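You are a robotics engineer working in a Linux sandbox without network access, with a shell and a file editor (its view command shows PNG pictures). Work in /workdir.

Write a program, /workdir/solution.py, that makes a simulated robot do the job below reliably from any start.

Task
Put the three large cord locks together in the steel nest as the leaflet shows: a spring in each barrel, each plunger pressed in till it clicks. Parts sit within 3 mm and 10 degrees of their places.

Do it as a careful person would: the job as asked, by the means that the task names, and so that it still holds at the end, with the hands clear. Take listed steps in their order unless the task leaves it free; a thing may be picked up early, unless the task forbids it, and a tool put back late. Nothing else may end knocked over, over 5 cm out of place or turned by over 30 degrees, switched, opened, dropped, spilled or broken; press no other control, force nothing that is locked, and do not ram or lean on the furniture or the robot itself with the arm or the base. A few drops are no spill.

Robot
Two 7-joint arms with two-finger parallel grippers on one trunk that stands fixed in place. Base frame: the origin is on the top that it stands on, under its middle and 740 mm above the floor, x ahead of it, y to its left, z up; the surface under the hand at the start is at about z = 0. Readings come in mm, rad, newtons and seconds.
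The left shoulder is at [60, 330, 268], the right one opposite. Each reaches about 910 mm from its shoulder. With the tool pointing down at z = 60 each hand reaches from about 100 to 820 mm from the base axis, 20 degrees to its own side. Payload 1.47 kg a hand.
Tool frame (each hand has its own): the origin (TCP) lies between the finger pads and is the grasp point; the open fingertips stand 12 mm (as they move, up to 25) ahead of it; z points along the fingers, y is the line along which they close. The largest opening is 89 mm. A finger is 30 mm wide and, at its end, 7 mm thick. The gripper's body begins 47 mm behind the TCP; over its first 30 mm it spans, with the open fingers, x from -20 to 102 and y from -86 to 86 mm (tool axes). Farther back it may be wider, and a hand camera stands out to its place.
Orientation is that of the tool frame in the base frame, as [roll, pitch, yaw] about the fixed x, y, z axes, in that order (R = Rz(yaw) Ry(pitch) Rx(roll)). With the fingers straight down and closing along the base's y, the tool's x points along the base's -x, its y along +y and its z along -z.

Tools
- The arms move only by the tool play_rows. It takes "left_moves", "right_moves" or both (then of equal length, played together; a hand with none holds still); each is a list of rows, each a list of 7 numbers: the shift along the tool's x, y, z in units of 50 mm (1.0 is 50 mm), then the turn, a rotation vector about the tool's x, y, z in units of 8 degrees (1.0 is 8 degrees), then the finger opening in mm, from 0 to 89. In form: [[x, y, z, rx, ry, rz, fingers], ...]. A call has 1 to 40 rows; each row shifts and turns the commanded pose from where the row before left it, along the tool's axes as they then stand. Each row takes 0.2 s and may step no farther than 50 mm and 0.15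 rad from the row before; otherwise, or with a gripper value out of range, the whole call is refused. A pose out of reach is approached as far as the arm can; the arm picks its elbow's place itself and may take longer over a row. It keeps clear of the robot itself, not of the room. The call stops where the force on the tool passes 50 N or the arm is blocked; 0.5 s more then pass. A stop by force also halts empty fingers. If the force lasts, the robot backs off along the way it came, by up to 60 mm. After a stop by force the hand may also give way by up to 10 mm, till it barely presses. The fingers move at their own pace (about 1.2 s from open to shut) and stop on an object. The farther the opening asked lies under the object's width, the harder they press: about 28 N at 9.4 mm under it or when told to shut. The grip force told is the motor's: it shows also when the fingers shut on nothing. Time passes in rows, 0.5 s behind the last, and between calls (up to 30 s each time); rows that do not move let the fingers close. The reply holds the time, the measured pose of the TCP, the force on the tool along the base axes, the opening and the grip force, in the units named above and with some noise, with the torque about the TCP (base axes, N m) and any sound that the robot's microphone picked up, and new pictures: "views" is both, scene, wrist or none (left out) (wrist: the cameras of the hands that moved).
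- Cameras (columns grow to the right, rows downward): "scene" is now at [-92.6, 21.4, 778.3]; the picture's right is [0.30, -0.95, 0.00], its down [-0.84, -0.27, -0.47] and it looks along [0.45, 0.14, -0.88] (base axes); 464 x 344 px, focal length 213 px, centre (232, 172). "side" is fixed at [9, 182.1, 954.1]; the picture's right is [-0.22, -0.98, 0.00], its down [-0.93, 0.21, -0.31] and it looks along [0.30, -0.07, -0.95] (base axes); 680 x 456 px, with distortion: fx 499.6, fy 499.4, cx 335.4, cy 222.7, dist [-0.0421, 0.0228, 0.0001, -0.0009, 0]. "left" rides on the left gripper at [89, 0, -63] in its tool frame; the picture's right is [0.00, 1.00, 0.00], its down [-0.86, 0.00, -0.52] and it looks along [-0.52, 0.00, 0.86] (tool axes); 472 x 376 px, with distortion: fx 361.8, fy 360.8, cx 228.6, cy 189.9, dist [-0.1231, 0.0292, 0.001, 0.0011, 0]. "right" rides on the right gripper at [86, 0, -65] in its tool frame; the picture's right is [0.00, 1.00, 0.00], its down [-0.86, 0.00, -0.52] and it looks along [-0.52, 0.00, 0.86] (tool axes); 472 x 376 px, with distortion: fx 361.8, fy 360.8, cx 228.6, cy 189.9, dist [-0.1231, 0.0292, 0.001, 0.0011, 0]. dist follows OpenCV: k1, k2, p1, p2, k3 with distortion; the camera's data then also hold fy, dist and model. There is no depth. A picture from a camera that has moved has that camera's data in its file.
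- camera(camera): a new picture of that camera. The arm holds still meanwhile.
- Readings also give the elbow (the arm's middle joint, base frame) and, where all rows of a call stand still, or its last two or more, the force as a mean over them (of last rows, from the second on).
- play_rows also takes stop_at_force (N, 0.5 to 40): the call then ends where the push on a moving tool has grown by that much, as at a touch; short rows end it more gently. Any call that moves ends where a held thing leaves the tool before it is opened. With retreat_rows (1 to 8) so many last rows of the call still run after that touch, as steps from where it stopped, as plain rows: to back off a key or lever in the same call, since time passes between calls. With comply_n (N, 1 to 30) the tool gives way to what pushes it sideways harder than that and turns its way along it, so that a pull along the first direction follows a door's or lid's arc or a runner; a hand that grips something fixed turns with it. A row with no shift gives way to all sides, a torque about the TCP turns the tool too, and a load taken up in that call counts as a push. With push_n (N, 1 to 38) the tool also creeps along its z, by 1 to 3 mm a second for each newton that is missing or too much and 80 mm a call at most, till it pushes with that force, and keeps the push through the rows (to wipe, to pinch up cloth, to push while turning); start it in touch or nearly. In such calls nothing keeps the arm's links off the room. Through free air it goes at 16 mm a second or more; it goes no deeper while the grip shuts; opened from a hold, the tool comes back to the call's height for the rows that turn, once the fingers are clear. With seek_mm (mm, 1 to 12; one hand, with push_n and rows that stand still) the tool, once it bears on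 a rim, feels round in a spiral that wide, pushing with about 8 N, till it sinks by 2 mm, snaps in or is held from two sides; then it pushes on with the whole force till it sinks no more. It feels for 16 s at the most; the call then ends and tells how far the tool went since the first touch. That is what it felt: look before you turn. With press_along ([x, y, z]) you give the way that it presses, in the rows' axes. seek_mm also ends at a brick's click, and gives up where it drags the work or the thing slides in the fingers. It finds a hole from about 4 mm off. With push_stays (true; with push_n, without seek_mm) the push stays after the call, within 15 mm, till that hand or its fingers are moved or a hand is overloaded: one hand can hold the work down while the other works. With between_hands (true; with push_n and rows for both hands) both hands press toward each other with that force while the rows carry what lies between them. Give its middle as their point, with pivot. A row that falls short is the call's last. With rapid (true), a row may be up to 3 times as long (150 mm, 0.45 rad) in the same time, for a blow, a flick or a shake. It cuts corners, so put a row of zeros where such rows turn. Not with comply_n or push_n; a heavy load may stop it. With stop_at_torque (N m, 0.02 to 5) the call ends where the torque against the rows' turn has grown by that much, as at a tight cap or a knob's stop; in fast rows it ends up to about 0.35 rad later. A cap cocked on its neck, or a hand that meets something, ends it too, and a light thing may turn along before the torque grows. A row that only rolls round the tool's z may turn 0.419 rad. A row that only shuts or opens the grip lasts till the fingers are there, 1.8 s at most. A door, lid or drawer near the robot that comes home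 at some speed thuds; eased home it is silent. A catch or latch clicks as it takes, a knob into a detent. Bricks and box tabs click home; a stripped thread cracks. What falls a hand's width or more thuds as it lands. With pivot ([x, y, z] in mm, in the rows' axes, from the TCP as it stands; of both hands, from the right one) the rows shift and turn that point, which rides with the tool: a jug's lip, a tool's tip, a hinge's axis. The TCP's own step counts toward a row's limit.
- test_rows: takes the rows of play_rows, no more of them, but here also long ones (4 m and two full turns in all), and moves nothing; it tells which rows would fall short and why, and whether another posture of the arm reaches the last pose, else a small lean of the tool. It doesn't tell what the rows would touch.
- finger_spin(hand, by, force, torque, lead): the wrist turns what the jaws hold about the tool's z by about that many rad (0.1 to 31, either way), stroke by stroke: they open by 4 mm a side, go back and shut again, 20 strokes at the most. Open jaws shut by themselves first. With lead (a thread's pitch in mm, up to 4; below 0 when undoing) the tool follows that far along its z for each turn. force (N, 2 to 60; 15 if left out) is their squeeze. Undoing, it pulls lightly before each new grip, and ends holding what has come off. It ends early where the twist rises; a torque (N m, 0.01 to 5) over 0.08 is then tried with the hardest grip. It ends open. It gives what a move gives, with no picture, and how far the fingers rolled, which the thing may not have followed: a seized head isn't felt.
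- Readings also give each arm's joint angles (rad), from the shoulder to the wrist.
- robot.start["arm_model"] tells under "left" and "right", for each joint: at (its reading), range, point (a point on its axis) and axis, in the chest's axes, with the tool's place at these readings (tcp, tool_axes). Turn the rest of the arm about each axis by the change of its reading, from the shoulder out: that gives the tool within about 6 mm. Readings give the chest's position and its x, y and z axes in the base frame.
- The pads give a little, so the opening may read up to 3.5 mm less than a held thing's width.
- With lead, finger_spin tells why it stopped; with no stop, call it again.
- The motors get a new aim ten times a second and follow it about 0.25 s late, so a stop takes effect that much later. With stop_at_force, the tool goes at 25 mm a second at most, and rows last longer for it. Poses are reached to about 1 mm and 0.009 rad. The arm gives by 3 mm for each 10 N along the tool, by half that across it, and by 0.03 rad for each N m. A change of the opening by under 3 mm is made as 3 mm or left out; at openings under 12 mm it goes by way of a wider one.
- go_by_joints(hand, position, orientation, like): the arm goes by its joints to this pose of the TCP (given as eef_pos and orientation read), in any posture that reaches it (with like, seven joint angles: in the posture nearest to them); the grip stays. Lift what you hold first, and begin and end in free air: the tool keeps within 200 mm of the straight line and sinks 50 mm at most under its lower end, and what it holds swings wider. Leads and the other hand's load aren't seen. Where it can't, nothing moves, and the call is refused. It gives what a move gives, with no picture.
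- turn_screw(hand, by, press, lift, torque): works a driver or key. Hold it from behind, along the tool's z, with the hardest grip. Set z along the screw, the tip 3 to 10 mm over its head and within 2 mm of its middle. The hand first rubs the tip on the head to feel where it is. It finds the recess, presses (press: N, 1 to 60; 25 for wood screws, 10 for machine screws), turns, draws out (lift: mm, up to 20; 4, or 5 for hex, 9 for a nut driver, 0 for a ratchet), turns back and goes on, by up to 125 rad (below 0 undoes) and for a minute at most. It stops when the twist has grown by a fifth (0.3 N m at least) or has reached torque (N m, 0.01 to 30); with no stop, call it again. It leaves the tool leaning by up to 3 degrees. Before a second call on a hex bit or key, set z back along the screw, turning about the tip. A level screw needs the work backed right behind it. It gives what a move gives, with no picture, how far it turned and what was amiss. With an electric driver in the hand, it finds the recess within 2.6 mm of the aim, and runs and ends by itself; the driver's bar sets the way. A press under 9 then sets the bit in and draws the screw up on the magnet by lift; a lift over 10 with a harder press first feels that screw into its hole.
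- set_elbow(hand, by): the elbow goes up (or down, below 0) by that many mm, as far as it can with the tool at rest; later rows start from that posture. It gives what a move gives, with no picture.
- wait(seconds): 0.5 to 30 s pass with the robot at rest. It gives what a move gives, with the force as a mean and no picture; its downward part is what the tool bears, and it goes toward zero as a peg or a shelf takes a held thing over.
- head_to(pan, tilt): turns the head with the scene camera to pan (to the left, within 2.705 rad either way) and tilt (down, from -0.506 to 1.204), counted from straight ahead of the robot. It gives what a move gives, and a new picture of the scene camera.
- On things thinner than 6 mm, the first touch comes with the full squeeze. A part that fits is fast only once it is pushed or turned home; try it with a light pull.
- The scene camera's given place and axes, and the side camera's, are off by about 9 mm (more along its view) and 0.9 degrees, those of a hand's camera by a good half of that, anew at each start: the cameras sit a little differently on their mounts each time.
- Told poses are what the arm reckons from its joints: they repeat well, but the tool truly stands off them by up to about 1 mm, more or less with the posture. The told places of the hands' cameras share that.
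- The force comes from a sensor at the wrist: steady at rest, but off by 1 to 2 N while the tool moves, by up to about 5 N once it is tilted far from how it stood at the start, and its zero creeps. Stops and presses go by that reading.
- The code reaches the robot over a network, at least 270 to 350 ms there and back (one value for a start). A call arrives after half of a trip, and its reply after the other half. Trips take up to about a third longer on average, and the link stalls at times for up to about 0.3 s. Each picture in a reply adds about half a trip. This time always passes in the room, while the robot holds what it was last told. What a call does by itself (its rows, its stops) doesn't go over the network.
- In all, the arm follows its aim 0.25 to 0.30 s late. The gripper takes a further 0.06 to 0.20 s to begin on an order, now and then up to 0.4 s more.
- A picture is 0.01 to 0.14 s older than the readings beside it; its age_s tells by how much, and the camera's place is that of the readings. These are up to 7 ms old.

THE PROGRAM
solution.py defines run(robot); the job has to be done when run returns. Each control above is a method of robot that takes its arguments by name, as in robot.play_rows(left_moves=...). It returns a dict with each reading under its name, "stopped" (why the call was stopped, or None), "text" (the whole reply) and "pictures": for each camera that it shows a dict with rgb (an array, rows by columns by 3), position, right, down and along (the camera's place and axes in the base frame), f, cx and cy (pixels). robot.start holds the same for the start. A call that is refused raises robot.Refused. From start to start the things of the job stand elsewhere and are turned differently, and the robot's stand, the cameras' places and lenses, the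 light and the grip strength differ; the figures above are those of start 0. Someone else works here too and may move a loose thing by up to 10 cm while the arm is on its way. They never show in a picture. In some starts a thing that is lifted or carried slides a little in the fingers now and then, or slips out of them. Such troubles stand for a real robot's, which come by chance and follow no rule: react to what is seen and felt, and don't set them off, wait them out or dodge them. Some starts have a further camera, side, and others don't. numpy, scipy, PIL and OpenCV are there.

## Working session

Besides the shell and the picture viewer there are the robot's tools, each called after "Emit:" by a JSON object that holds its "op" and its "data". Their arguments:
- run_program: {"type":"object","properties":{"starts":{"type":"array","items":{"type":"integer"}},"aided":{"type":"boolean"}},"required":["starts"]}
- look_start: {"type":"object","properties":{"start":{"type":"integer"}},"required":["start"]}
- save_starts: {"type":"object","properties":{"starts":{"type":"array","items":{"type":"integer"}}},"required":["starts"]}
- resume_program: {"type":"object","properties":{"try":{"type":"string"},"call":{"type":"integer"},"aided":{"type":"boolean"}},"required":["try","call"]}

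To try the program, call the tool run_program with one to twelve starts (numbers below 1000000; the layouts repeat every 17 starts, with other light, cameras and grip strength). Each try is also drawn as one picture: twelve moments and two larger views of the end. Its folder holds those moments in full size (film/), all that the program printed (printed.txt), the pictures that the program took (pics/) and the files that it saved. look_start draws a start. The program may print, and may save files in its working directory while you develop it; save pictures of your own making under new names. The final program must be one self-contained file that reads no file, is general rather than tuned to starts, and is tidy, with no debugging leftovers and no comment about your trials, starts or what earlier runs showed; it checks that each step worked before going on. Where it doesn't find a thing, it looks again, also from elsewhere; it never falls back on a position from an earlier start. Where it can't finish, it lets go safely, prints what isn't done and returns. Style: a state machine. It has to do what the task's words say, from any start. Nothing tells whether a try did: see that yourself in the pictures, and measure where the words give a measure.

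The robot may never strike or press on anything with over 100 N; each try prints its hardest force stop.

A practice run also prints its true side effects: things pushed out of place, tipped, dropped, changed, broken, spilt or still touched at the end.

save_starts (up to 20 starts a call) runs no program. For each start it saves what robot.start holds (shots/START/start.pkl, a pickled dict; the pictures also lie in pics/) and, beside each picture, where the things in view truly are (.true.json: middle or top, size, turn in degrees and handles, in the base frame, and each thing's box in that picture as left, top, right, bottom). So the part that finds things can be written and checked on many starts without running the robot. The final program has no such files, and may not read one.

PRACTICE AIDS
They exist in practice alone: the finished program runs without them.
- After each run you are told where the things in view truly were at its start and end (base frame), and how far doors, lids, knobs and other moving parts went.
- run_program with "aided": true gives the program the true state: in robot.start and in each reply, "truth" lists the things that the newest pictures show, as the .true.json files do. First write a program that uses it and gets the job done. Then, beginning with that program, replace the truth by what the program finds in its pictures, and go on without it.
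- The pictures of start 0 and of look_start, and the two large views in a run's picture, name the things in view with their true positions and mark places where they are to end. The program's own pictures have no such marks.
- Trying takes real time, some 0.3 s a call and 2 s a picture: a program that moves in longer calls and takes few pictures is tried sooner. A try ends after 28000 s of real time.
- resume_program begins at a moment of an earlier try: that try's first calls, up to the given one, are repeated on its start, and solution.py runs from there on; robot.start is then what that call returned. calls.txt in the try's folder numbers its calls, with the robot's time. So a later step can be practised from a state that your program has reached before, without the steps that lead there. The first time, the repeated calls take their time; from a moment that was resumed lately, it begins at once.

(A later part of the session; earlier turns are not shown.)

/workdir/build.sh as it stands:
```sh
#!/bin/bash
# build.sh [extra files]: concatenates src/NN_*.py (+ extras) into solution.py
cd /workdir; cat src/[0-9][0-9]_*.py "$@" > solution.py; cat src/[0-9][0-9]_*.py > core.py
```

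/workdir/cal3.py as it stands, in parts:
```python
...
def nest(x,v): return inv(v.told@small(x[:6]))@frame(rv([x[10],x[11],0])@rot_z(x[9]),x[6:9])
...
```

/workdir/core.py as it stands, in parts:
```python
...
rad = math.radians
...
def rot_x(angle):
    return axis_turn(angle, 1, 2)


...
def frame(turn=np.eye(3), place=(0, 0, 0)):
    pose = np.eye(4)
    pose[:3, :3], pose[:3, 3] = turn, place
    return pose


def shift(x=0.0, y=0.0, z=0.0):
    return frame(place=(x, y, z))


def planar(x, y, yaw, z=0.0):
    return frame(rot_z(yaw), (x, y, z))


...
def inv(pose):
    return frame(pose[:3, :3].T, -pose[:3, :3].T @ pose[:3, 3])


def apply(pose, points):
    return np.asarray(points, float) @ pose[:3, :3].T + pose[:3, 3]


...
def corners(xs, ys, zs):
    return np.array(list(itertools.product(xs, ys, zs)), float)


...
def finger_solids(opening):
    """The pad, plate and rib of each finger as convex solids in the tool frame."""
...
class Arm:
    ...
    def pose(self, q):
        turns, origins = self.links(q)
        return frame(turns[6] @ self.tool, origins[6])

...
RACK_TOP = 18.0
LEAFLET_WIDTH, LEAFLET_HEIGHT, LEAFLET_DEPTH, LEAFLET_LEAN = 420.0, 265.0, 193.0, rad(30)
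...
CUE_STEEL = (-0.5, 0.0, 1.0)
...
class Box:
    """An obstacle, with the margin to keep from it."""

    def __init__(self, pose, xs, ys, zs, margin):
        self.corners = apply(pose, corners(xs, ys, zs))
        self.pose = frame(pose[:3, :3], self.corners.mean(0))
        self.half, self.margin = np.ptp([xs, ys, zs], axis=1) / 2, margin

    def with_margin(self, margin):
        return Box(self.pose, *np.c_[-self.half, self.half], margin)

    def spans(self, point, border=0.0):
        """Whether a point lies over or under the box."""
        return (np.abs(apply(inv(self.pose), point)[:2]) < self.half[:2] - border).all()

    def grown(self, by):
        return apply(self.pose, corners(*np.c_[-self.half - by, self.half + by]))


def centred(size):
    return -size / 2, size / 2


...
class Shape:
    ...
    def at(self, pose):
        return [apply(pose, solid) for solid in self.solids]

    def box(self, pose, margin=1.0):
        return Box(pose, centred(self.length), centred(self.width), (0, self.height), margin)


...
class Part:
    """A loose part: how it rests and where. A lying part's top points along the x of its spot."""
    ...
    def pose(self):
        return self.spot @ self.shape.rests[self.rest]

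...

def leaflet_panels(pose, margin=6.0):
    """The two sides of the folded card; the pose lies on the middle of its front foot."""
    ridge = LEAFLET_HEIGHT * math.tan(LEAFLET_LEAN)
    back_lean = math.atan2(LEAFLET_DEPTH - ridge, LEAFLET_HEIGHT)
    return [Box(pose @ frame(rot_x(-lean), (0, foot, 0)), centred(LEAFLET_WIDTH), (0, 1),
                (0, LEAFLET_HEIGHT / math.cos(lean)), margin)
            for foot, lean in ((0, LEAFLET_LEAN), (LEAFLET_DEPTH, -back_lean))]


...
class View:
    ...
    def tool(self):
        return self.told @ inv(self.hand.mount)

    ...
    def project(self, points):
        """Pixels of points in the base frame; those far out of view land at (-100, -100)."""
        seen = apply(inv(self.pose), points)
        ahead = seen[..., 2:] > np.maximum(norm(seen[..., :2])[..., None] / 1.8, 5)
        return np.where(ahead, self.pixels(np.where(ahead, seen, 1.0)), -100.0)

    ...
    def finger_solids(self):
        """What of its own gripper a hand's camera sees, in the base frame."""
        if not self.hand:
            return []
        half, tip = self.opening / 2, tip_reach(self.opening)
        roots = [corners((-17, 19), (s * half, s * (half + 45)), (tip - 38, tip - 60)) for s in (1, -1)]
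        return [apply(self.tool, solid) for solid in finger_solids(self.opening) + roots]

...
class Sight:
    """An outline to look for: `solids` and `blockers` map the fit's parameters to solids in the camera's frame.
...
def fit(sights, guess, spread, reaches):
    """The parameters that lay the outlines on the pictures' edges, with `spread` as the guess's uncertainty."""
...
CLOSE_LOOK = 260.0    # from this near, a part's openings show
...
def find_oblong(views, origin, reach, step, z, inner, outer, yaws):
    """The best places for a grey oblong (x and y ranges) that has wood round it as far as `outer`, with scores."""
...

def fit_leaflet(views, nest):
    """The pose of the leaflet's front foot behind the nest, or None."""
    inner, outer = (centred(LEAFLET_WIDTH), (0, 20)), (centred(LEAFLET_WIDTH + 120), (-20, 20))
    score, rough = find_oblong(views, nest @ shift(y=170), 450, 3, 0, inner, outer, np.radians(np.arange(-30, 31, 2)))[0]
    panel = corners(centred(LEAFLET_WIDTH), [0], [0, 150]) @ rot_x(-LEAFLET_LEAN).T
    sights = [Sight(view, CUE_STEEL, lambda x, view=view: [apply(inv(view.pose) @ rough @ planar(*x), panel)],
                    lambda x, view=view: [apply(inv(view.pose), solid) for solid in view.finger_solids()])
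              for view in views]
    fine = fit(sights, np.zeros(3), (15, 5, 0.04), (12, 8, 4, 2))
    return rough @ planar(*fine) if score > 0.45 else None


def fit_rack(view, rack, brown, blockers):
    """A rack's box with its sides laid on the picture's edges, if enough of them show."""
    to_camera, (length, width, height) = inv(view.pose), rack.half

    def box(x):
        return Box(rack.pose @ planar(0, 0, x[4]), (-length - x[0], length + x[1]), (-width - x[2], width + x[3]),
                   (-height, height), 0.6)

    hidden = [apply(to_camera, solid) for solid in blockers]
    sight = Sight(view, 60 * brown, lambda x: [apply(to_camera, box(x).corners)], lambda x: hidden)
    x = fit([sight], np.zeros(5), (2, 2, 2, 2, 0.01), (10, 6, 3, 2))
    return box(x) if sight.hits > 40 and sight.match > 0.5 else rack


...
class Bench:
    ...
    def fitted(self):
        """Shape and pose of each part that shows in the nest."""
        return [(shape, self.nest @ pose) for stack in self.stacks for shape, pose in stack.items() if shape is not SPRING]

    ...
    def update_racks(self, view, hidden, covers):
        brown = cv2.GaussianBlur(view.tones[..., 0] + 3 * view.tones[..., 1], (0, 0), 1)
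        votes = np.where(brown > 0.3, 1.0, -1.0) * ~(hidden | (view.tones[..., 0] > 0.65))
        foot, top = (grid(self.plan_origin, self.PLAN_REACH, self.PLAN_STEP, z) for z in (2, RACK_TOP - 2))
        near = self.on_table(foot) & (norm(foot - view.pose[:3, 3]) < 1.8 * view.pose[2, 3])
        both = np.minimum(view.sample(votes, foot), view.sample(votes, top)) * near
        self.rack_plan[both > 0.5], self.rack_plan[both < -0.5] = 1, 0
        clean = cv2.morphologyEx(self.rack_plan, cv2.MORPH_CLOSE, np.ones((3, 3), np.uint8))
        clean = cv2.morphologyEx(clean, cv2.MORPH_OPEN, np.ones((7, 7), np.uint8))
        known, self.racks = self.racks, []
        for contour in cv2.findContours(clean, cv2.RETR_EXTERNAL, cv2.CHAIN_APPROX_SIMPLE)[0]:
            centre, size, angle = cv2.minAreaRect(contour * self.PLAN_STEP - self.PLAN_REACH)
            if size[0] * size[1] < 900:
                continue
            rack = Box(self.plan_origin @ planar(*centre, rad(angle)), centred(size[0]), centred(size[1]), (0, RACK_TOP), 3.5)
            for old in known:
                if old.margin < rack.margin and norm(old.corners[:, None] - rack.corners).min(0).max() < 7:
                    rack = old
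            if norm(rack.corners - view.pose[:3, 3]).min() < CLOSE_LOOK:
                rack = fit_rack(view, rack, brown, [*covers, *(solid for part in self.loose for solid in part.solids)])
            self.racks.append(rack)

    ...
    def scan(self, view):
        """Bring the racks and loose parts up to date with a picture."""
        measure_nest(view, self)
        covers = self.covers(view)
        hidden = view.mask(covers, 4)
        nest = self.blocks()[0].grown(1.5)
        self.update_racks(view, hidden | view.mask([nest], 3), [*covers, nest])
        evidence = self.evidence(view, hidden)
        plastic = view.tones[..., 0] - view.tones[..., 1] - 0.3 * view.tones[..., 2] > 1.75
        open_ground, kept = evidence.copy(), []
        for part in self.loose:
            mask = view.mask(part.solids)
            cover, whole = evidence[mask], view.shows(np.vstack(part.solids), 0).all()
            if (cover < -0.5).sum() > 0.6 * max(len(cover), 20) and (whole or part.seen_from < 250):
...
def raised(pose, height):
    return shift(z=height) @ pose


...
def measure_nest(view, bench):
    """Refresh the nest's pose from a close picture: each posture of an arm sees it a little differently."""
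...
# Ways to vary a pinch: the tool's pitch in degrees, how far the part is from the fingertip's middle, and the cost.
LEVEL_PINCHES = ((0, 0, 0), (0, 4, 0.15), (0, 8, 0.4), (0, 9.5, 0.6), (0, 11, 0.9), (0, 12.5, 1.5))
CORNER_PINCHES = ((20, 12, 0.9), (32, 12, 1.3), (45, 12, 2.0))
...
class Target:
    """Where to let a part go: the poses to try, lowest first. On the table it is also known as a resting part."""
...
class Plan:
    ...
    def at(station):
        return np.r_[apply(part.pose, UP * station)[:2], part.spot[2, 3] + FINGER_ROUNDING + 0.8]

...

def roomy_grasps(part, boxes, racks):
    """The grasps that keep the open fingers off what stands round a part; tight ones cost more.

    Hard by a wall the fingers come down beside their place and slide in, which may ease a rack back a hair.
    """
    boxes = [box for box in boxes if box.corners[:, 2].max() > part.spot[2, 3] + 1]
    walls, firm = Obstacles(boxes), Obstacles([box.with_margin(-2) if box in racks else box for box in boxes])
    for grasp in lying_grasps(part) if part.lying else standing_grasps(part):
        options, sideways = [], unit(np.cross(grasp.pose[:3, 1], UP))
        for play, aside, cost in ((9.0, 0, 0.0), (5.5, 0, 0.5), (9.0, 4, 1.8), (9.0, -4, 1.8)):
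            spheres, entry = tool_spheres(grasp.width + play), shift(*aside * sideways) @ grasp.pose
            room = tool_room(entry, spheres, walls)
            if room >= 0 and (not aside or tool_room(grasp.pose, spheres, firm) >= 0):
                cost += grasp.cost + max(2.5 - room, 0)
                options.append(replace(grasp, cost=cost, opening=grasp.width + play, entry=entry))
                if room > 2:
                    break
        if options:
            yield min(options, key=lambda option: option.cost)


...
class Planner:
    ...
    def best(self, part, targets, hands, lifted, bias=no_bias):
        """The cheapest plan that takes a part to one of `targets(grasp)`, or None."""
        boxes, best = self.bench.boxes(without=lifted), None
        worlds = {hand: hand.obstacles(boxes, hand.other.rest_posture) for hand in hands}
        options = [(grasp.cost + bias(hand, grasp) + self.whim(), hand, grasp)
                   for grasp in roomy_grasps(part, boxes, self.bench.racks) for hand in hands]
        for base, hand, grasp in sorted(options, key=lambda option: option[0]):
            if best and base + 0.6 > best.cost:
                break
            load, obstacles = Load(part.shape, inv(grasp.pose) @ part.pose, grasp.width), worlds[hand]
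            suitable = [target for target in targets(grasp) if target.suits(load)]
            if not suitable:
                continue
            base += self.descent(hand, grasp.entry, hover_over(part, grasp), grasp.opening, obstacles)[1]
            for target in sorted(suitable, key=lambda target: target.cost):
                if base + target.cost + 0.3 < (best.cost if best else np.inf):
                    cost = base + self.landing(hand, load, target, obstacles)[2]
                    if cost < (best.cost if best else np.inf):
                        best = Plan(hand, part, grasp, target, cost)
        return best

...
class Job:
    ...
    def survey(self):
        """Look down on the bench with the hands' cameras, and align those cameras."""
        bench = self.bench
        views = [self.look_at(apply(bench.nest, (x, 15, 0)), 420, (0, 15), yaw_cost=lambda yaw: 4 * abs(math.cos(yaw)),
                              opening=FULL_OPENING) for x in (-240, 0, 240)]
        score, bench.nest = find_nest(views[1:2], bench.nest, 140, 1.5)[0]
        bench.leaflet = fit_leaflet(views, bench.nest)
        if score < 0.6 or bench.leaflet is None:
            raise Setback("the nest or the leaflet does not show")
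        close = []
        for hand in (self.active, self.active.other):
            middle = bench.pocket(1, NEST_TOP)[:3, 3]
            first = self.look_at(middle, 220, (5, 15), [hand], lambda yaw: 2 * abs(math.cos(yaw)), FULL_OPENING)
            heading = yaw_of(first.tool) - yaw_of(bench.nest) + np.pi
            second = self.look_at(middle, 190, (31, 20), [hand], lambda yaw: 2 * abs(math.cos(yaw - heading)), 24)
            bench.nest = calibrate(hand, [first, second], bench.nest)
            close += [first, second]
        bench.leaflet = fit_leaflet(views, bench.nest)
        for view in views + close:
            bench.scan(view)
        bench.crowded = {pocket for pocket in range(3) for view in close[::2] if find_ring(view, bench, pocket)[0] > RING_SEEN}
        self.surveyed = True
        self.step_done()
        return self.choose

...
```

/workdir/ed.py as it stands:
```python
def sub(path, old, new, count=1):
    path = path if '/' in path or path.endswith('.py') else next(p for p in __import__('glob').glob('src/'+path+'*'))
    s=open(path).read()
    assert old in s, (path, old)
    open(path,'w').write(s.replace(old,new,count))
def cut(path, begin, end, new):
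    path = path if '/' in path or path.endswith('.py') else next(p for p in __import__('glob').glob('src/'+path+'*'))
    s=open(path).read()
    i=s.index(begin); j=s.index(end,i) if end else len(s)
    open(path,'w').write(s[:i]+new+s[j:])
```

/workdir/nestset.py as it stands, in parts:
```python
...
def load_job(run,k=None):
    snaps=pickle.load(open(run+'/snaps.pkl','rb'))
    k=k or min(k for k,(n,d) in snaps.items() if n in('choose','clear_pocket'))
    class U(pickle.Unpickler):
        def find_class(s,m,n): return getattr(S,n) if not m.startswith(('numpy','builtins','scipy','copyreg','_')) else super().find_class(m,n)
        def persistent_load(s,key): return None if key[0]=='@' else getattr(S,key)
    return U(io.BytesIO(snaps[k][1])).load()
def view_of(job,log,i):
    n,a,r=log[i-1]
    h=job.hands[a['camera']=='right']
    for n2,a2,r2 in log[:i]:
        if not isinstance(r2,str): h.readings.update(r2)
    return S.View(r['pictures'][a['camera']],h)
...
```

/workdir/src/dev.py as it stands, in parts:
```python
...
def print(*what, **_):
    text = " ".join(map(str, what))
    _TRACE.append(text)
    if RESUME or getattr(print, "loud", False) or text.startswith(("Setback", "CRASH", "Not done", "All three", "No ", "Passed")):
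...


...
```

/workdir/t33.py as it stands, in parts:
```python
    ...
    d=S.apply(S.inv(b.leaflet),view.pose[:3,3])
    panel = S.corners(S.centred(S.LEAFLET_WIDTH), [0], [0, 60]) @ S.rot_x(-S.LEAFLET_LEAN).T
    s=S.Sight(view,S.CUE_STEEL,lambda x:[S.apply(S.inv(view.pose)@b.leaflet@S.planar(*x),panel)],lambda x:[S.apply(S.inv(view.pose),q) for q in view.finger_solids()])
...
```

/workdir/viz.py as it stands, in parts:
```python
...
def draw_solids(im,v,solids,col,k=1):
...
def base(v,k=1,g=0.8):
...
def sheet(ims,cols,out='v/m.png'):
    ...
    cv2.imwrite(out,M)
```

View /workdir/v/m.png

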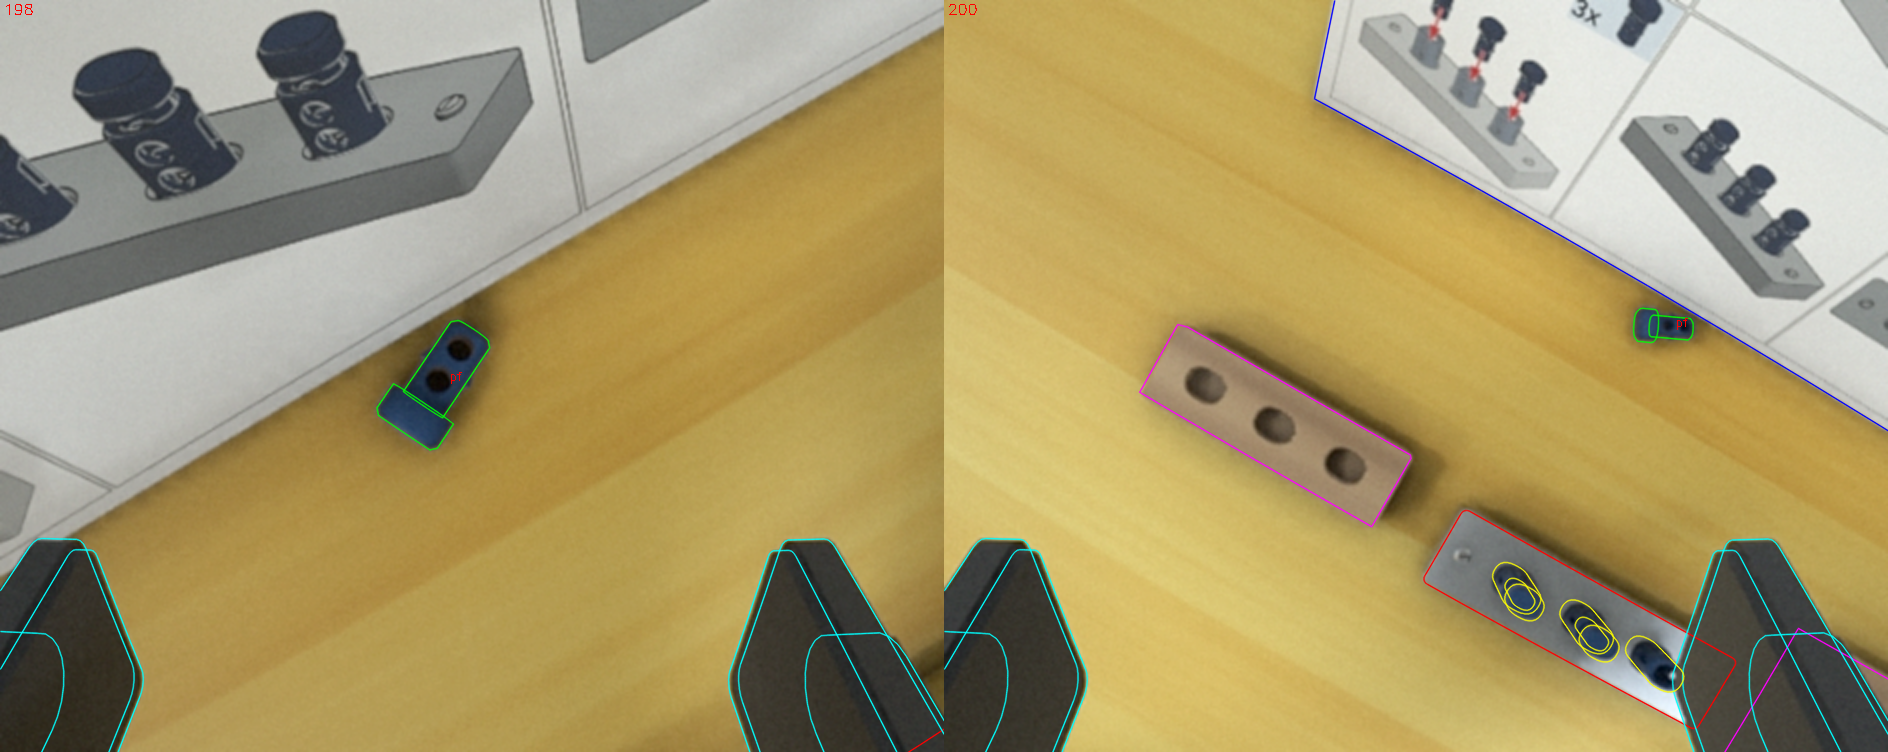

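```bash
cd /workdir && cat > p1.py <<'E'
from ed import *
cut('25','def leaflet_panels','',
'''def leaflet_panels(pose):
    """The strip along the folded card's front foot, on whose middle the pose lies, and the rest of its two sides."""
    back_lean = math.atan2(LEAFLET_DEPTH - LEAFLET_HEIGHT * math.tan(LEAFLET_LEAN), LEAFLET_HEIGHT)
    front, back = pose @ frame(rot_x(-LEAFLET_LEAN)), pose @ frame(rot_x(back_lean), (0, LEAFLET_DEPTH, 0))
    wide = centred(LEAFLET_WIDTH)
    return [Box(front, wide, (0, 1), (0, 40), 1), Box(front, wide, (0, 1), (40, LEAFLET_HEIGHT / math.cos(LEAFLET_LEAN)), 6),
            Box(back, wide, (0, 1), (0, LEAFLET_HEIGHT / math.cos(back_lean)), 6)]


''')
cut('40','def fit_leaflet','def fit_rack',
'''def find_leaflet(views, nest):
    """The pose of the leaflet's front foot behind the nest, or None."""
    inner, outer = (centred(LEAFLET_WIDTH), (0, 20)), (centred(LEAFLET_WIDTH + 120), (-20, 20))
    score, rough = find_oblong(views, nest @ shift(y=170), 450, 3, 0, inner, outer, np.radians(np.arange(-30, 31, 2)))[0]
    return fit_leaflet(views, rough, (15, 5, 0.04)) if score > 0.45 else None


def fit_leaflet(views, rough, spread):
    """The leaflet's pose with its front foot laid on the pictures' edges, if enough of them show."""
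    panel = corners(centred(LEAFLET_WIDTH), [0], [0, 150]) @ rot_x(-LEAFLET_LEAN).T
    sights = [Sight(view, CUE_STEEL, lambda x, view=view: [apply(inv(view.pose) @ rough @ planar(*x), panel)],
                    lambda x, view=view: [apply(inv(view.pose), solid) for solid in view.finger_solids()])
              for view in views]
    fine = fit(sights, np.zeros(3), spread, (12, 8, 4, 2))
    return rough @ planar(*fine) if sum(sight.hits for sight in sights) > 50 else rough


''')
sub('80','''        bench.leaflet = fit_leaflet(views, bench.nest)
        if score''','''        bench.leaflet = find_leaflet(views, bench.nest)
        if score''')
sub('80','''        bench.leaflet = fit_leaflet(views, bench.nest)
        for view in views + close''','''        bench.leaflet = fit_leaflet(views, bench.leaflet, (15, 5, 0.04))
        for view in views + close''')
sub('50','''        measure_nest(view, self)
''','''        measure_nest(view, self)
        if view.pose[2, 3] < CLOSE_LOOK:
            self.leaflet = fit_leaflet([view], self.leaflet, (0.3, 2, 0.002))
''')
E
python3 p1.py && ./build.sh && cat > t34.py <<'E'
from nestset import *
import time
run='runs/033_start7'
start,log=pickle.load(open(f'{run}/log.pkl','rb'))
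job=load_job(run,196); b=job.bench
b.scan(view_of(job,log,198))
p=[p for p in b.loose if p.shape is S.PLUNGER][0]
print(p, S.apply(S.inv(b.leaflet),np.vstack(p.solids))[:,1].max())
plan=job.planner.plan([p],2,S.no_bias)
print(plan and (plan.hand.side,plan.cost,plan.grasp.cost,str(plan.target.resting)))
# parts of every kind and yaw touching the leaflet's foot
for shape,rest in ((S.PLUNGER,'flat'),(S.SPRING,'flat'),(S.BARREL,'flat')):
    out=[]
    for yaw in range(0,360 if shape is not S.SPRING else 180,30):
        part=S.Part(shape,rest,b.leaflet@S.planar(0,0,np.radians(yaw)))
        m=S.apply(S.inv(b.leaflet),np.vstack(part.solids))
        over=(m[:,1]-m[:,2]*np.tan(S.LEAFLET_LEAN)).max()
        part.spot=b.leaflet@S.planar(0,-over-0.3,np.radians(yaw))
        b.loose=[part]
        for st in b.stacks[2:]: st.pop(S.PLUNGER,None)
        t=time.time()
        plan=job.planner.plan([part],2,S.no_bias) if shape is not S.BARREL else job.planner.best(part, lambda grasp: [S.Target([S.raised(part.pose, 60)], 0, part)], job.hands, part)
        out.append((yaw,plan and (round(float(plan.cost),1),bool(plan.target.resting)),round(time.time()-t)))
    print(shape.name,out)
E
python3 t34.py
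```

```text
plunger (flat) at (517, 161) -5.315803564812427
('left', np.float64(1.2717646399889566), np.float64(0.009489849267311001), 'None')
plunger [(0, (3.9, True), 2), (30, (3.4, True), 2), (60, (2.6, True), 2), (90, (2.8, True), 2), (120, (2.6, True), 2), (150, (3.7, True), 2), (180, (3.5, True), 2), (210, (6.2, False), 2), (240, (0.4, False), 0), (270, (0.8, False), 0), (300, (0.9, False), 0), (330, (5.5, False), 2)]
spring [(0, None, 0), (30, None, 0), (60, (3.0, False), 0), (90, (3.7, True), 4), (120, (3.6, False), 0), (150, None, 0)]
barrel [(0, (3.3, True), 0), (30, (2.8, True), 0), (60, (1.7, True), 0), (90, (1.4, True), 0), (120, (1.8, True), 0), (150, (3.4, True), 0), (180, (3.3, True), 0), (210, (2.3, True), 0), (240, (0.4, True), 0), (270, (0.9, True), 0), (300, (1.4, True), 0), (330, (0.7, True), 0)]
```

```bash
cd /workdir && cat > p2.py <<'E'
from ed import *
sub('40','[0], [0, 150])','[0], [0, 60])')
sub('25','''    """An obstacle, with the margin to keep from it."""

    def __init__(self, pose, xs, ys, zs, margin):''','''    """An obstacle, with the margin to keep from it. A light one gives way to a nudge."""

    def __init__(self, pose, xs, ys, zs, margin, light=False):''')
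sub('25','self.half, self.margin = np.ptp([xs, ys, zs], axis=1) / 2, margin','self.half, self.margin, self.light = np.ptp([xs, ys, zs], axis=1) / 2, margin, light')
sub('25','(0, 40), 1),','(0, 40), 1, light=True),')
sub('40','(-height, height), 0.6)','(-height, height), 0.6, light=True)')
sub('50','''            rack = Box(self.plan_origin @ planar(*centre, rad(angle)), centred(size[0]), centred(size[1]), (0, RACK_TOP), 3.5)
''','''            spot = self.plan_origin @ planar(*centre, rad(angle))
            rack = Box(spot, centred(size[0]), centred(size[1]), (0, RACK_TOP), 3.5, light=True)
''')
sub('70','def roomy_grasps(part, boxes, racks):','def roomy_grasps(part, boxes):')
sub('70','may ease a rack back a hair','may ease a light thing back a hair')
sub('70','if box in racks else box','if box.light else box')
sub('70','roomy_grasps(part, boxes, self.bench.racks)','roomy_grasps(part, boxes)')
sub('70','(0, 12.5, 1.5))','(0, 12.5, 1.5), (0, 14, 3.0))')
E
python3 p2.py && ./build.sh && sed -i 's/^    return U(io.BytesIO(snaps\[k\]\[1\])).load()/    job=U(io.BytesIO(snaps[k][1])).load()\n    for r in job.bench.racks: r.light=True\n    return job/' nestset.py && cat > t35.py <<'E'
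from nestset import *
import time,sys
run='runs/033_start7'
start,log=pickle.load(open(f'{run}/log.pkl','rb'))
job=load_job(run,196); b=job.bench
b.scan(view_of(job,log,198))
p=[p for p in b.loose if p.shape is S.PLUNGER][0]
print(p, S.apply(S.inv(b.leaflet),np.vstack(p.solids))[:,1].max())
r=b.racks[0]; rp=r.pose@S.shift(z=-r.half[2]); 
if r.half[0]<r.half[1]: rp=rp@S.planar(0,0,np.pi/2)
if rp[:3,1]@b.nest[:3,1]<0: rp=rp@S.planar(0,0,np.pi)
b.racks=[x.with_margin(0.6) for x in b.racks]
for x in b.racks: x.light=True
walls={'leaflet':(b.leaflet,np.tan(S.LEAFLET_LEAN)),'nest front':(b.nest@S.shift(10,-S.NEST_WIDTH/2),0),'nest back':(b.nest@S.planar(10,S.NEST_WIDTH/2,np.pi),0),
 'rack front':(rp@S.shift(0,-min(r.half[:2])),0),'rack back':(rp@S.planar(0,min(r.half[:2]),np.pi),0)}
name=list(walls)[int(sys.argv[1])]; wall,lean=walls[name]
for st in b.stacks[2:]: st.pop(S.PLUNGER,None)
for shape,rest in ((S.PLUNGER,'flat'),(S.PLUNGER,'edge'),(S.SPRING,'flat'),(S.SPRING,'upright'),(S.BARREL,'flat')):
    out=[]
    for yaw in range(0,360 if shape is not S.SPRING else 180 if rest=='flat' else 1,30 if shape is not S.SPRING else 15):
        part=S.Part(shape,rest,wall@S.planar(0,0,np.radians(yaw)))
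        m=S.apply(S.inv(wall),np.vstack(part.solids))
        over=(m[:,1]-m[:,2]*lean).max()
        part.spot=wall@S.planar(0,-over-0.0,np.radians(yaw)); part.spot[2,3]=0
        b.loose=[part]
        plan=job.planner.best(part, lambda grasp: [S.Target([S.raised(part.pose, 60)], 0, part)], job.hands, part)
        out.append(f"{yaw}:{plan and round(float(plan.cost),1)}")
    print(name,shape.name,rest,' '.join(out))
E
for i in 0 1 2 3 4; do python3 t35.py $i > v/o$i.txt 2>&1 & done; wait; cat v/o[0-4].txt
```

```text
plunger (flat) at (517, 161) -3.522699174886384
leaflet plunger flat 0:3.7 30:3.1 60:2.5 90:2.6 120:2.6 150:3.8 180:3.7 210:6.4 240:0.4 270:0.9 300:1.3 330:6.6
leaflet plunger edge 0:5.1 30:3.6 60:2.5 90:2.6 120:2.6 150:4.2 180:5.1 210:6.3 240:0.4 270:0.9 300:1.3 330:6.6
leaflet spring flat 0:5.7 15:7.2 30:None 45:6.7 60:1.9 75:0.7 90:0.8 105:1.4 120:3.0 135:4.7 150:None 165:7.1
leaflet spring upright 0:2.1
leaflet barrel flat 0:3.3 30:2.8 60:1.7 90:1.4 120:1.8 150:3.4 180:3.3 210:2.5 240:0.4 270:0.9 300:1.3 330:1.0
plunger (flat) at (517, 161) -3.522699174886384
nest front plunger flat 0:2.5 30:6.4 60:1.9 90:1.8 120:1.8 150:2.4 180:2.5 210:None 240:0.6 270:0.4 300:0.5 330:5.9
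nest front plunger edge 0:3.1 30:None 60:1.9 90:1.8 120:1.8 150:2.5 180:3.1 210:None 240:0.6 270:0.4 300:0.5 330:4.8
nest front spring flat 0:5.7 15:None 30:None 45:None 60:5.6 75:3.2 90:1.9 105:3.2 120:5.6 135:None 150:None 165:None
nest front spring upright 0:4.5
nest front barrel flat 0:2.2 30:4.9 60:0.9 90:0.5 120:0.8 150:2.3 180:2.2 210:5.3 240:0.9 270:0.5 300:0.8 330:3.7
plunger (flat) at (517, 161) -3.522699174886384
nest back plunger flat 0:2.5 30:2.2 60:1.9 90:1.8 120:1.9 150:6.5 180:2.5 210:5.7 240:0.6 270:0.5 300:0.5 330:None
nest back plunger edge 0:3.1 30:2.3 60:1.9 90:1.8 120:1.9 150:None 180:3.1 210:4.5 240:0.6 270:0.5 300:0.5 330:None
nest back spring flat 0:5.7 15:None 30:None 45:None 60:5.3 75:3.3 90:1.9 105:3.2 120:5.6 135:None 150:None 165:None
nest back spring upright 0:4.5
nest back barrel flat 0:2.2 30:2.1 60:0.9 90:0.5 120:0.8 150:5.0 180:2.2 210:3.9 240:0.9 270:0.5 300:1.0 330:4.3
plunger (flat) at (517, 161) -3.522699174886384
rack front plunger flat 0:2.3 30:2.8 60:1.6 90:1.6 120:1.8 150:2.6 180:2.3 210:6.3 240:0.4 270:0.2 300:0.5 330:6.2
rack front plunger edge 0:2.9 30:2.8 60:1.7 90:1.6 120:1.8 150:2.6 180:2.9 210:5.1 240:0.4 270:0.2 300:0.5 330:5.0
rack front spring flat 0:4.3 15:5.8 30:None 45:None 60:4.7 75:2.9 90:1.7 105:3.0 120:4.7 135:None 150:None 165:5.8
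rack front spring upright 0:3.2
rack front barrel flat 0:2.0 30:2.6 60:0.6 90:0.4 120:0.8 150:2.4 180:2.0 210:4.8 240:0.6 270:0.4 300:0.8 330:4.3
plunger (flat) at (517, 161) -3.522699174886384
rack back plunger flat 0:2.6 30:2.5 60:1.9 90:1.9 120:1.8 150:2.5 180:2.6 210:6.0 240:0.6 270:0.5 300:0.5 330:6.0
rack back plunger edge 0:3.2 30:2.5 60:1.9 90:1.9 120:1.8 150:2.5 180:3.2 210:4.9 240:0.6 270:0.5 300:0.5 330:4.9
rack back spring flat 0:4.6 15:5.9 30:None 45:None 60:4.8 75:3.3 90:2.0 105:3.1 120:4.7 135:None 150:None 165:6.1
rack back spring upright 0:3.4
rack back barrel flat 0:2.3 30:2.3 60:0.9 90:0.6 120:0.8 150:2.3 180:2.3 210:4.6 240:0.9 270:0.6 300:0.8 330:4.2
```

```bash
cd /workdir && grep -H "Setback\|Passed" runs/033_start*/trace.txt | sed 's/runs.033_//; s/.trace.txt//' | cut -c1-170; cat > t36.py <<'E'
from nestset import *
import glob
for run in sorted(glob.glob('runs/03[0-3]_start*')):
    try: start,log=pickle.load(open(f'{run}/log.pkl','rb'))
    except Exception: continue
    for k,(n,a,r) in enumerate(log):
        if not isinstance(r,str) and r.get('stopped') and 'left the tool' in r['stopped']:
            side='left' if 'left hand' in r['stopped'] else 'right'
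            print(run,k+1,n,r[side+'_eef_pos'],r.get('heard'))
E
python3 t36.py
```

```text
start0:Setback in carry: the plunger has slipped out
start0:Setback in carry: the plunger has slipped out
start0:Setback in insert: the plunger does not go in
start0:Setback in insert: the plunger does not go in
start0:Setback in carry: go_by_joints was refused: it found no way there; nothing moved
start0:Setback in carry: go_by_joints was refused: it found no way there; nothing moved
start1:Setback in approach: the spring (upright) at (306, -487) is no longer there
start1:Passed over in search: no hand can look at (-13, 357)
start1:Passed over in search: no hand can look at (-17, -343)
start1:Passed over in search: no hand can look at (-22, 319)
start1:Passed over in search: no hand can look at (128, -275)
start10:Setback in carry: go_by_joints was refused: it found no way there; nothing moved
start10:Setback in carry: go_by_joints was refused: it found no way there; nothing moved
start10:Setback in carry: go_by_joints was refused: it found no way there; nothing moved
start10:Setback in carry: go_by_joints was refused: it found no way there; nothing moved
start10:Setback in carry: go_by_joints was refused: it found no way there; nothing moved
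start10:Setback in carry: go_by_joints was refused: it found no way there; nothing moved
start10:Setback in carry: go_by_joints was refused: it found no way there; nothing moved
start10:Setback in carry: go_by_joints was refused: it found no way there; nothing moved
start10:Setback in carry: go_by_joints was refused: it found no way there; nothing moved
start10:Setback in carry: go_by_joints was refused: it found no way there; nothing moved
start10:Setback in carry: go_by_joints was refused: it found no way there; nothing moved
start10:Setback in carry: go_by_joints was refused: it found no way there; nothing moved
start10:Setback in carry: go_by_joints was refused: it found no way there; nothing moved
start10:Setback in carry: go_by_joints was refused: it found no way there; nothing moved
start10:Setback in carry: go_by_joints was refused: it found no way there; nothing moved
start10:Setback in carry: go_by_joints was refused: it found no way there; nothing moved
start10:Setback in carry: go_by_joints was refused: it found no way there; nothing moved
start10:Setback in put_away: go_by_joints was refused: it found no way there; nothing moved
start10:Setback in let_down: the right hand did not arrive: it fell short
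start11:Setback in insert: the barrel does not go in
start11:Setback in insert: the barrel does not go in
start11:Setback in take: the fingers did not close on the spring (upright) at (319, 307)
start11:Setback in carry: the spring has slipped out
start11:Setback in recover: the right hand did not arrive: it fell short
start13:Setback in insert: the spring does not go in
start14:Setback in approach: the spring (upright) at (420, -191) does not show clearly
start14:Setback in approach: the spring (upright) at (421, -193) does not show clearly
start14:Setback in approach: the spring (upright) at (431, -334) is no longer there
start14:Passed over in search: no free way for the right arm
start14:Passed over in search: go_by_joints was refused: it found no way there; nothing moved
start14:Setback in approach: the spring (flat) at (701, -178) is no longer there
start15:Setback in carry: go_by_joints was refused: it found no way there; nothing moved
start3:Setback in carry: go_by_joints was refused: it found no way there; nothing moved
start3:Setback in carry: go_by_joints was refused: it found no way there; nothing moved
start3:Setback in carry: go_by_joints was refused: it found no way there; nothing moved
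start3:Setback in carry: go_by_joints was refused: it found no way there; nothing moved
start3:Setback in carry: go_by_joints was refused: it found no way there; nothing moved
start3:Setback in carry: go_by_joints was refused: it found no way there; nothing moved
start7:Setback in carry: the plunger has slipped out
start7:Passed over in search: go_by_joints was refused: it found no way there; nothing moved
start7:Passed over in search: no hand can look at (-20, 329)
start9:Setback in take: the fingers did not close on the spring (upright) at (424, 3)
runs/033_start0 161 go_by_joints [287.3, -154.2, 136.9] thud
runs/033_start0 193 go_by_joints [227.8, 117.7, 97.2] thud
runs/033_start11 162 go_by_joints [345.6, 288.3, 105.8] None
runs/033_start7 192 go_by_joints [467.3, 166.3, 149.1] None
```

```bash
cd /workdir && grep -n -B12 -A14 "does not go in" runs/033_start0/trace.txt | cut -c1-170 | head -90
```

```text
113-nest [ 0.04  0.87 -0.39]
114-== insert call 209 t=392
115-insert True [-0.28  0.77 14.09] [-0.3  0.   0.4]
116-   leaned [-0.48  0.37 13.79] [0.5 1.  4.9]
117-insert True [-0.28  0.57 14.09] [-0.1  0.3  1. ]
118-   leaned [-0.48  0.37 13.79] [0.1 0.9 4.4]
119-insert True [-0.62  0.32 14.09] [-0.1 -0.1  1.2]
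120-   leaned [-0.72  1.12 13.69] [1.2 1.  5.1]
121-insert True [-0.7   0.12 14.19] [0.  0.1 0.9]
122-   leaned [-1.    1.12 13.79] [0.8 0.6 5.2]
123-insert True [-0.62  0.18 14.29] [0.  0.5 1.8]
124-   leaned [-0.82  0.88 13.79] [0.5 1.  5.1]
125:Setback in insert: the plunger does not go in
126-== recover call 225 t=415
127-== carry call 226 t=416
128-load 0.78 [-0.04 -0.01  0.27] [0.03 0.02 0.04] 18.1
129-nest [-0.36  0.08 -0.02]
130-== insert call 228 t=417
131-insert True [-0.4   0.9  14.03] [-0.4  0.   0.4]
132-   leaned [-0.7   0.5  13.63] [0.5 0.7 4.7]
133-insert True [-0.8   0.92 13.93] [-0.3  0.1  1.2]
134-   leaned [-1.    0.52 13.63] [0.8 0.6 5.2]
135-insert True [-0.42  0.08 13.83] [-0.2  0.3  1.1]
136-   leaned [-1.42  1.18 13.33] [0.2 0.4 5. ]
137-insert True [-0.7   0.42 13.73] [0.1 0.6 1.7]
138-   leaned [-1.1   1.22 13.43] [0.3 0.8 4.9]
139-insert True [-0.52  0.1  13.93] [0.  0.3 1.9]
140-   leaned [-0.82  1.1  13.33] [0.3 0.4 5.3]
141:Setback in insert: the plunger does not go in
142-== recover call 244 t=440
143-== carry call 245 t=442
144-== set_down call 248 t=447
145-set down at [0.44 0.68 4.09]
146-== approach call 253 t=456 right plunger (flat) at (267, 125) cost 1.5/0.3 tilt 47 pocket 1
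147-== take call 256 t=459
148-grip 18.1 0.7 [ 0.24 -0.19 -0.99] [-0.2  0.  -0.1]
149-== carry call 262 t=472
150-load 0.84 [-0.14 -0.02  0.  ] [-0.07  0.04 -0.59] 18.1
151-nest [ 0.2  -0.02  0.14]
152-== insert call 265 t=476
153-insert False [-0.26 -0.37  0.67] [-0.4  0.1 -0.3]
154-== check_seat call 270 t=487
155-seat 1.2 0.95
```

```bash
cd /workdir && grep -n -B16 -A8 "does not go in" runs/033_start11/trace.txt | cut -c1-170 | head -70;  grep -n -B18 -A10 "does not go in" runs/033_start13/trace.txt | cut -c1-170; grep -h -B4 -A6 "did not close" runs/033_start11/trace.txt runs/033_start9/trace.txt | cut -c1-170
```

```text
25-== take call 56 t=107
26-grip 14.8 0.0 [-0.14 -0.32  0.18] [-0.4 -0.6  0.4]
27-== carry call 60 t=115
28-load 0.59 [-0.88 -1.46 -0.93] [0.48 0.02 5.  ] 14.8
29-nest [ 0.12 -0.12  0.07]
30-== insert call 62 t=118
31-insert True [-0.59  0.57 10.13] [1.9 0.  1.4]
32-   leaned [-0.59  0.57  9.83] [-1.   2.9  4.4]
33-insert True [-0.89  0.17  9.33] [ 0.2 -0.5  1.1]
34-   leaned [-0.79  0.27  9.13] [-0.9  1.1  4.7]
35-insert True [-0.63  0.23  8.03] [0.2 0.2 0.8]
36-   leaned [-0.43  0.13  7.93] [-0.8  0.3  5. ]
37-insert True [-0.31  0.11  7.63] [ 0.  -0.1  0.5]
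38-   leaned [-0.31 -0.09  7.33] [1.2 0.  5.4]
39-insert True [-0.69 -0.09  7.33] [0.5 0.5 0.5]
40-   leaned [-0.59 -0.19  7.23] [-0.6  0.5  5.2]
41:Setback in insert: the barrel does not go in
42-== recover call 78 t=143
43-== carry call 79 t=145
44-load 0.66 [ 0.29 -0.79 -0.08] [-0.15  0.11  3.22] 14.8
45-nest [0.01 0.09 0.1 ]
46-== insert call 81 t=146
47-insert True [-0.45  1.2  10.06] [ 0.7 -0.2  0.9]
48-   leaned [-0.65  1.5   9.56] [0.3 1.8 4.2]
49-insert True [-0.57  0.88  9.66] [0.7 0.1 1.6]
50-   leaned [-0.77  1.28  9.46] [-1.4  1.3  4.1]
51-insert True [-0.61  0.76  9.46] [ 0.1 -0.6  1.1]
52-   leaned [-0.71  0.76  9.46] [1.7 0.2 5.9]
53-insert True [-0.79  0.58  9.66] [0.  0.8 1. ]
54-   leaned [-1.09  0.68  9.36] [-0.6 -1.1  5.5]
55-insert True [-0.75  0.82  9.46] [-0.1 -0.5  0.9]
56-   leaned [-0.95  0.92  9.36] [1.  0.6 5. ]
57:Setback in insert: the barrel does not go in
58-== recover call 97 t=169
59-== carry call 98 t=171
60-== set_down call 100 t=173
61-set down at [-0.28  0.8  -0.32]
62-== size_up_pocket call 105 t=183
63-ring right 0.009 [7.25 1.5  0.  ]
64-== look_round call 108 t=187
65-== approach call 108 t=187 right barrel (upright) at (267, 124) cost 0.7/0.1 tilt 0 pocket 2
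51-bore (np.float32(0.090381354), array([ 0.5 , -0.25,  0.  ]))
52-== approach call 105 t=199 left spring (upright) at (268, -147) cost 0.5/0.0 tilt 0 pocket 1
53-== take call 108 t=205
54-grip 8.0 0.0 [ 0.07 -0.13  0.76] [-0.2  0.2  0.6]
55-== carry call 112 t=214
56-load 0.7 [-0.65  0.01 -1.33] [-0.02 -8.21  0.19] 8.0
57-nest [-0.02  0.3   0.33]
58-== insert call 114 t=216
59-insert True [-0.29  0.13  2.56] [-0.4  0.4  0.4]
60-   leaned [-0.09  0.53  2.16] [-1.5 -2.   6.3]
61-insert True [-0.19  0.53  2.66] [-0.1  0.6  0.8]
62-   leaned [0.21 1.03 2.46] [0.  0.1 5.4]
63-insert True [-0.19  0.59  2.36] [-0.2  0.2  0.5]
64-   leaned [0.31 1.09 2.36] [-0.1  0.   5.4]
65-insert True [-0.25  0.79  2.36] [-0.2  0.5  0.5]
66-   leaned [0.55 1.29 2.36] [-0.2 -0.1  5.2]
67-insert True [0.03 0.53 2.36] [-0.2  0.5  0.7]
68-   leaned [0.33 1.23 1.96] [-0.1 -0.6  5.7]
69:Setback in insert: the spring does not go in
70-== recover call 130 t=239
71-== carry call 131 t=241
72-load 0.75 [-1.38  0.05 -0.22] [-0.1  -8.46 -0.86] 8.0
73-nest [ 0.18 -0.4  -0.09]
74-== insert call 133 t=242
75-insert False [0.54 0.23 1.13] [-0.8  0.5  2.2]
76-== check_spring call 138 t=250
77-bore (np.float32(0.07916132), array([-0.25,  0.  ,  0.  ]))
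78-== approach call 141 t=255 left spring (upright) at (268, -171) cost 0.4/0.0 tilt 0 pocket 2
79-== take call 144 t=260
bore (np.float32(0.081555925), array([-0.25,  0.5 ,  0.  ]))
== approach call 144 t=250 right spring (upright) at (318, 306) cost 0.3/0.0 tilt 0 pocket 1
== take call 147 t=256
grip 0.0 0.0 [-0.17 -0.3   0.56] [ 0.1 -0.2  0.9]
Setback in take: the fingers did not close on the spring (upright) at (319, 307)
== recover call 150 t=264
== look_round call 151 t=266
== approach call 154 t=270 right spring (upright) at (295, 365) cost 1.1/0.5 tilt 15 pocket 1
== take call 157 t=276
grip 8.0 0.0 [-0.73  0.21 -0.5 ] [-0.4 -0.4  0.6]
== carry call 161 t=285
--
bore (np.float32(0.08654226), array([0.25, 0.25, 0.  ]))
== approach call 99 t=173 left spring (upright) at (423, 4) cost 0.7/0.4 tilt 0 pocket 1
== take call 102 t=177
grip 0.0 0.0 [-0.32 -0.48  0.26] [ 0.1 -0.2  0.3]
Setback in take: the fingers did not close on the spring (upright) at (424, 3)
== recover call 105 t=185
== look_round call 106 t=187
== approach call 109 t=191 left spring (upright) at (517, -33) cost 0.3/0.0 tilt 0 pocket 1
== take call 112 t=196
grip 8.1 0.0 [ 0.12 -0.26 -0.24] [-0.2 -0.4  0.4]
== carry call 116 t=205
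```

```bash
cd /workdir && cat > t37.py <<'E'
from nestset import *
import viz,cv2,sys
ims=[]
for run,call in (('033_start0',209),('033_start0',228),('033_start11',62),('033_start11',81),('033_start13',114),('033_start13',133)):
    start,log=pickle.load(open(f'runs/{run}/log.pkl','rb'))
    job=load_job('runs/'+run,call)
    v=view_of(job,log,call); hand=job.plan.hand
    v.load_solids=hand.load.shape.at(v.tool@hand.load.in_tool)
    k=4
    im=viz.base(v,k,0.6); raw=im.copy()
    viz.draw_solids(im,v,v.load_solids,(0,128,255),k)
    for rim,f in hand.load.shape.openings: viz.draw_solids(im,v,[S.apply(v.tool@hand.load.in_tool,rim)],(0,255,0),k)
    for s,p in job.bench.fitted(): viz.draw_solids(im,v,s.at(p),(0,255,255),k)
    viz.draw_solids(im,v,v.finger_solids()[:6],(255,255,0),k)
    c=(v.project(np.vstack(v.load_solids)).mean(0)*k).astype(int)
    x0,y0=max(c[0]-150,0),max(c[1]-380,0)
    ims.append(np.vstack([raw[y0+130:y0+620,x0:x0+300],im[y0+130:y0+620,x0:x0+300]]))
viz.sheet(ims,6)
E
python3 t37.py
```

```text
(no output)
```

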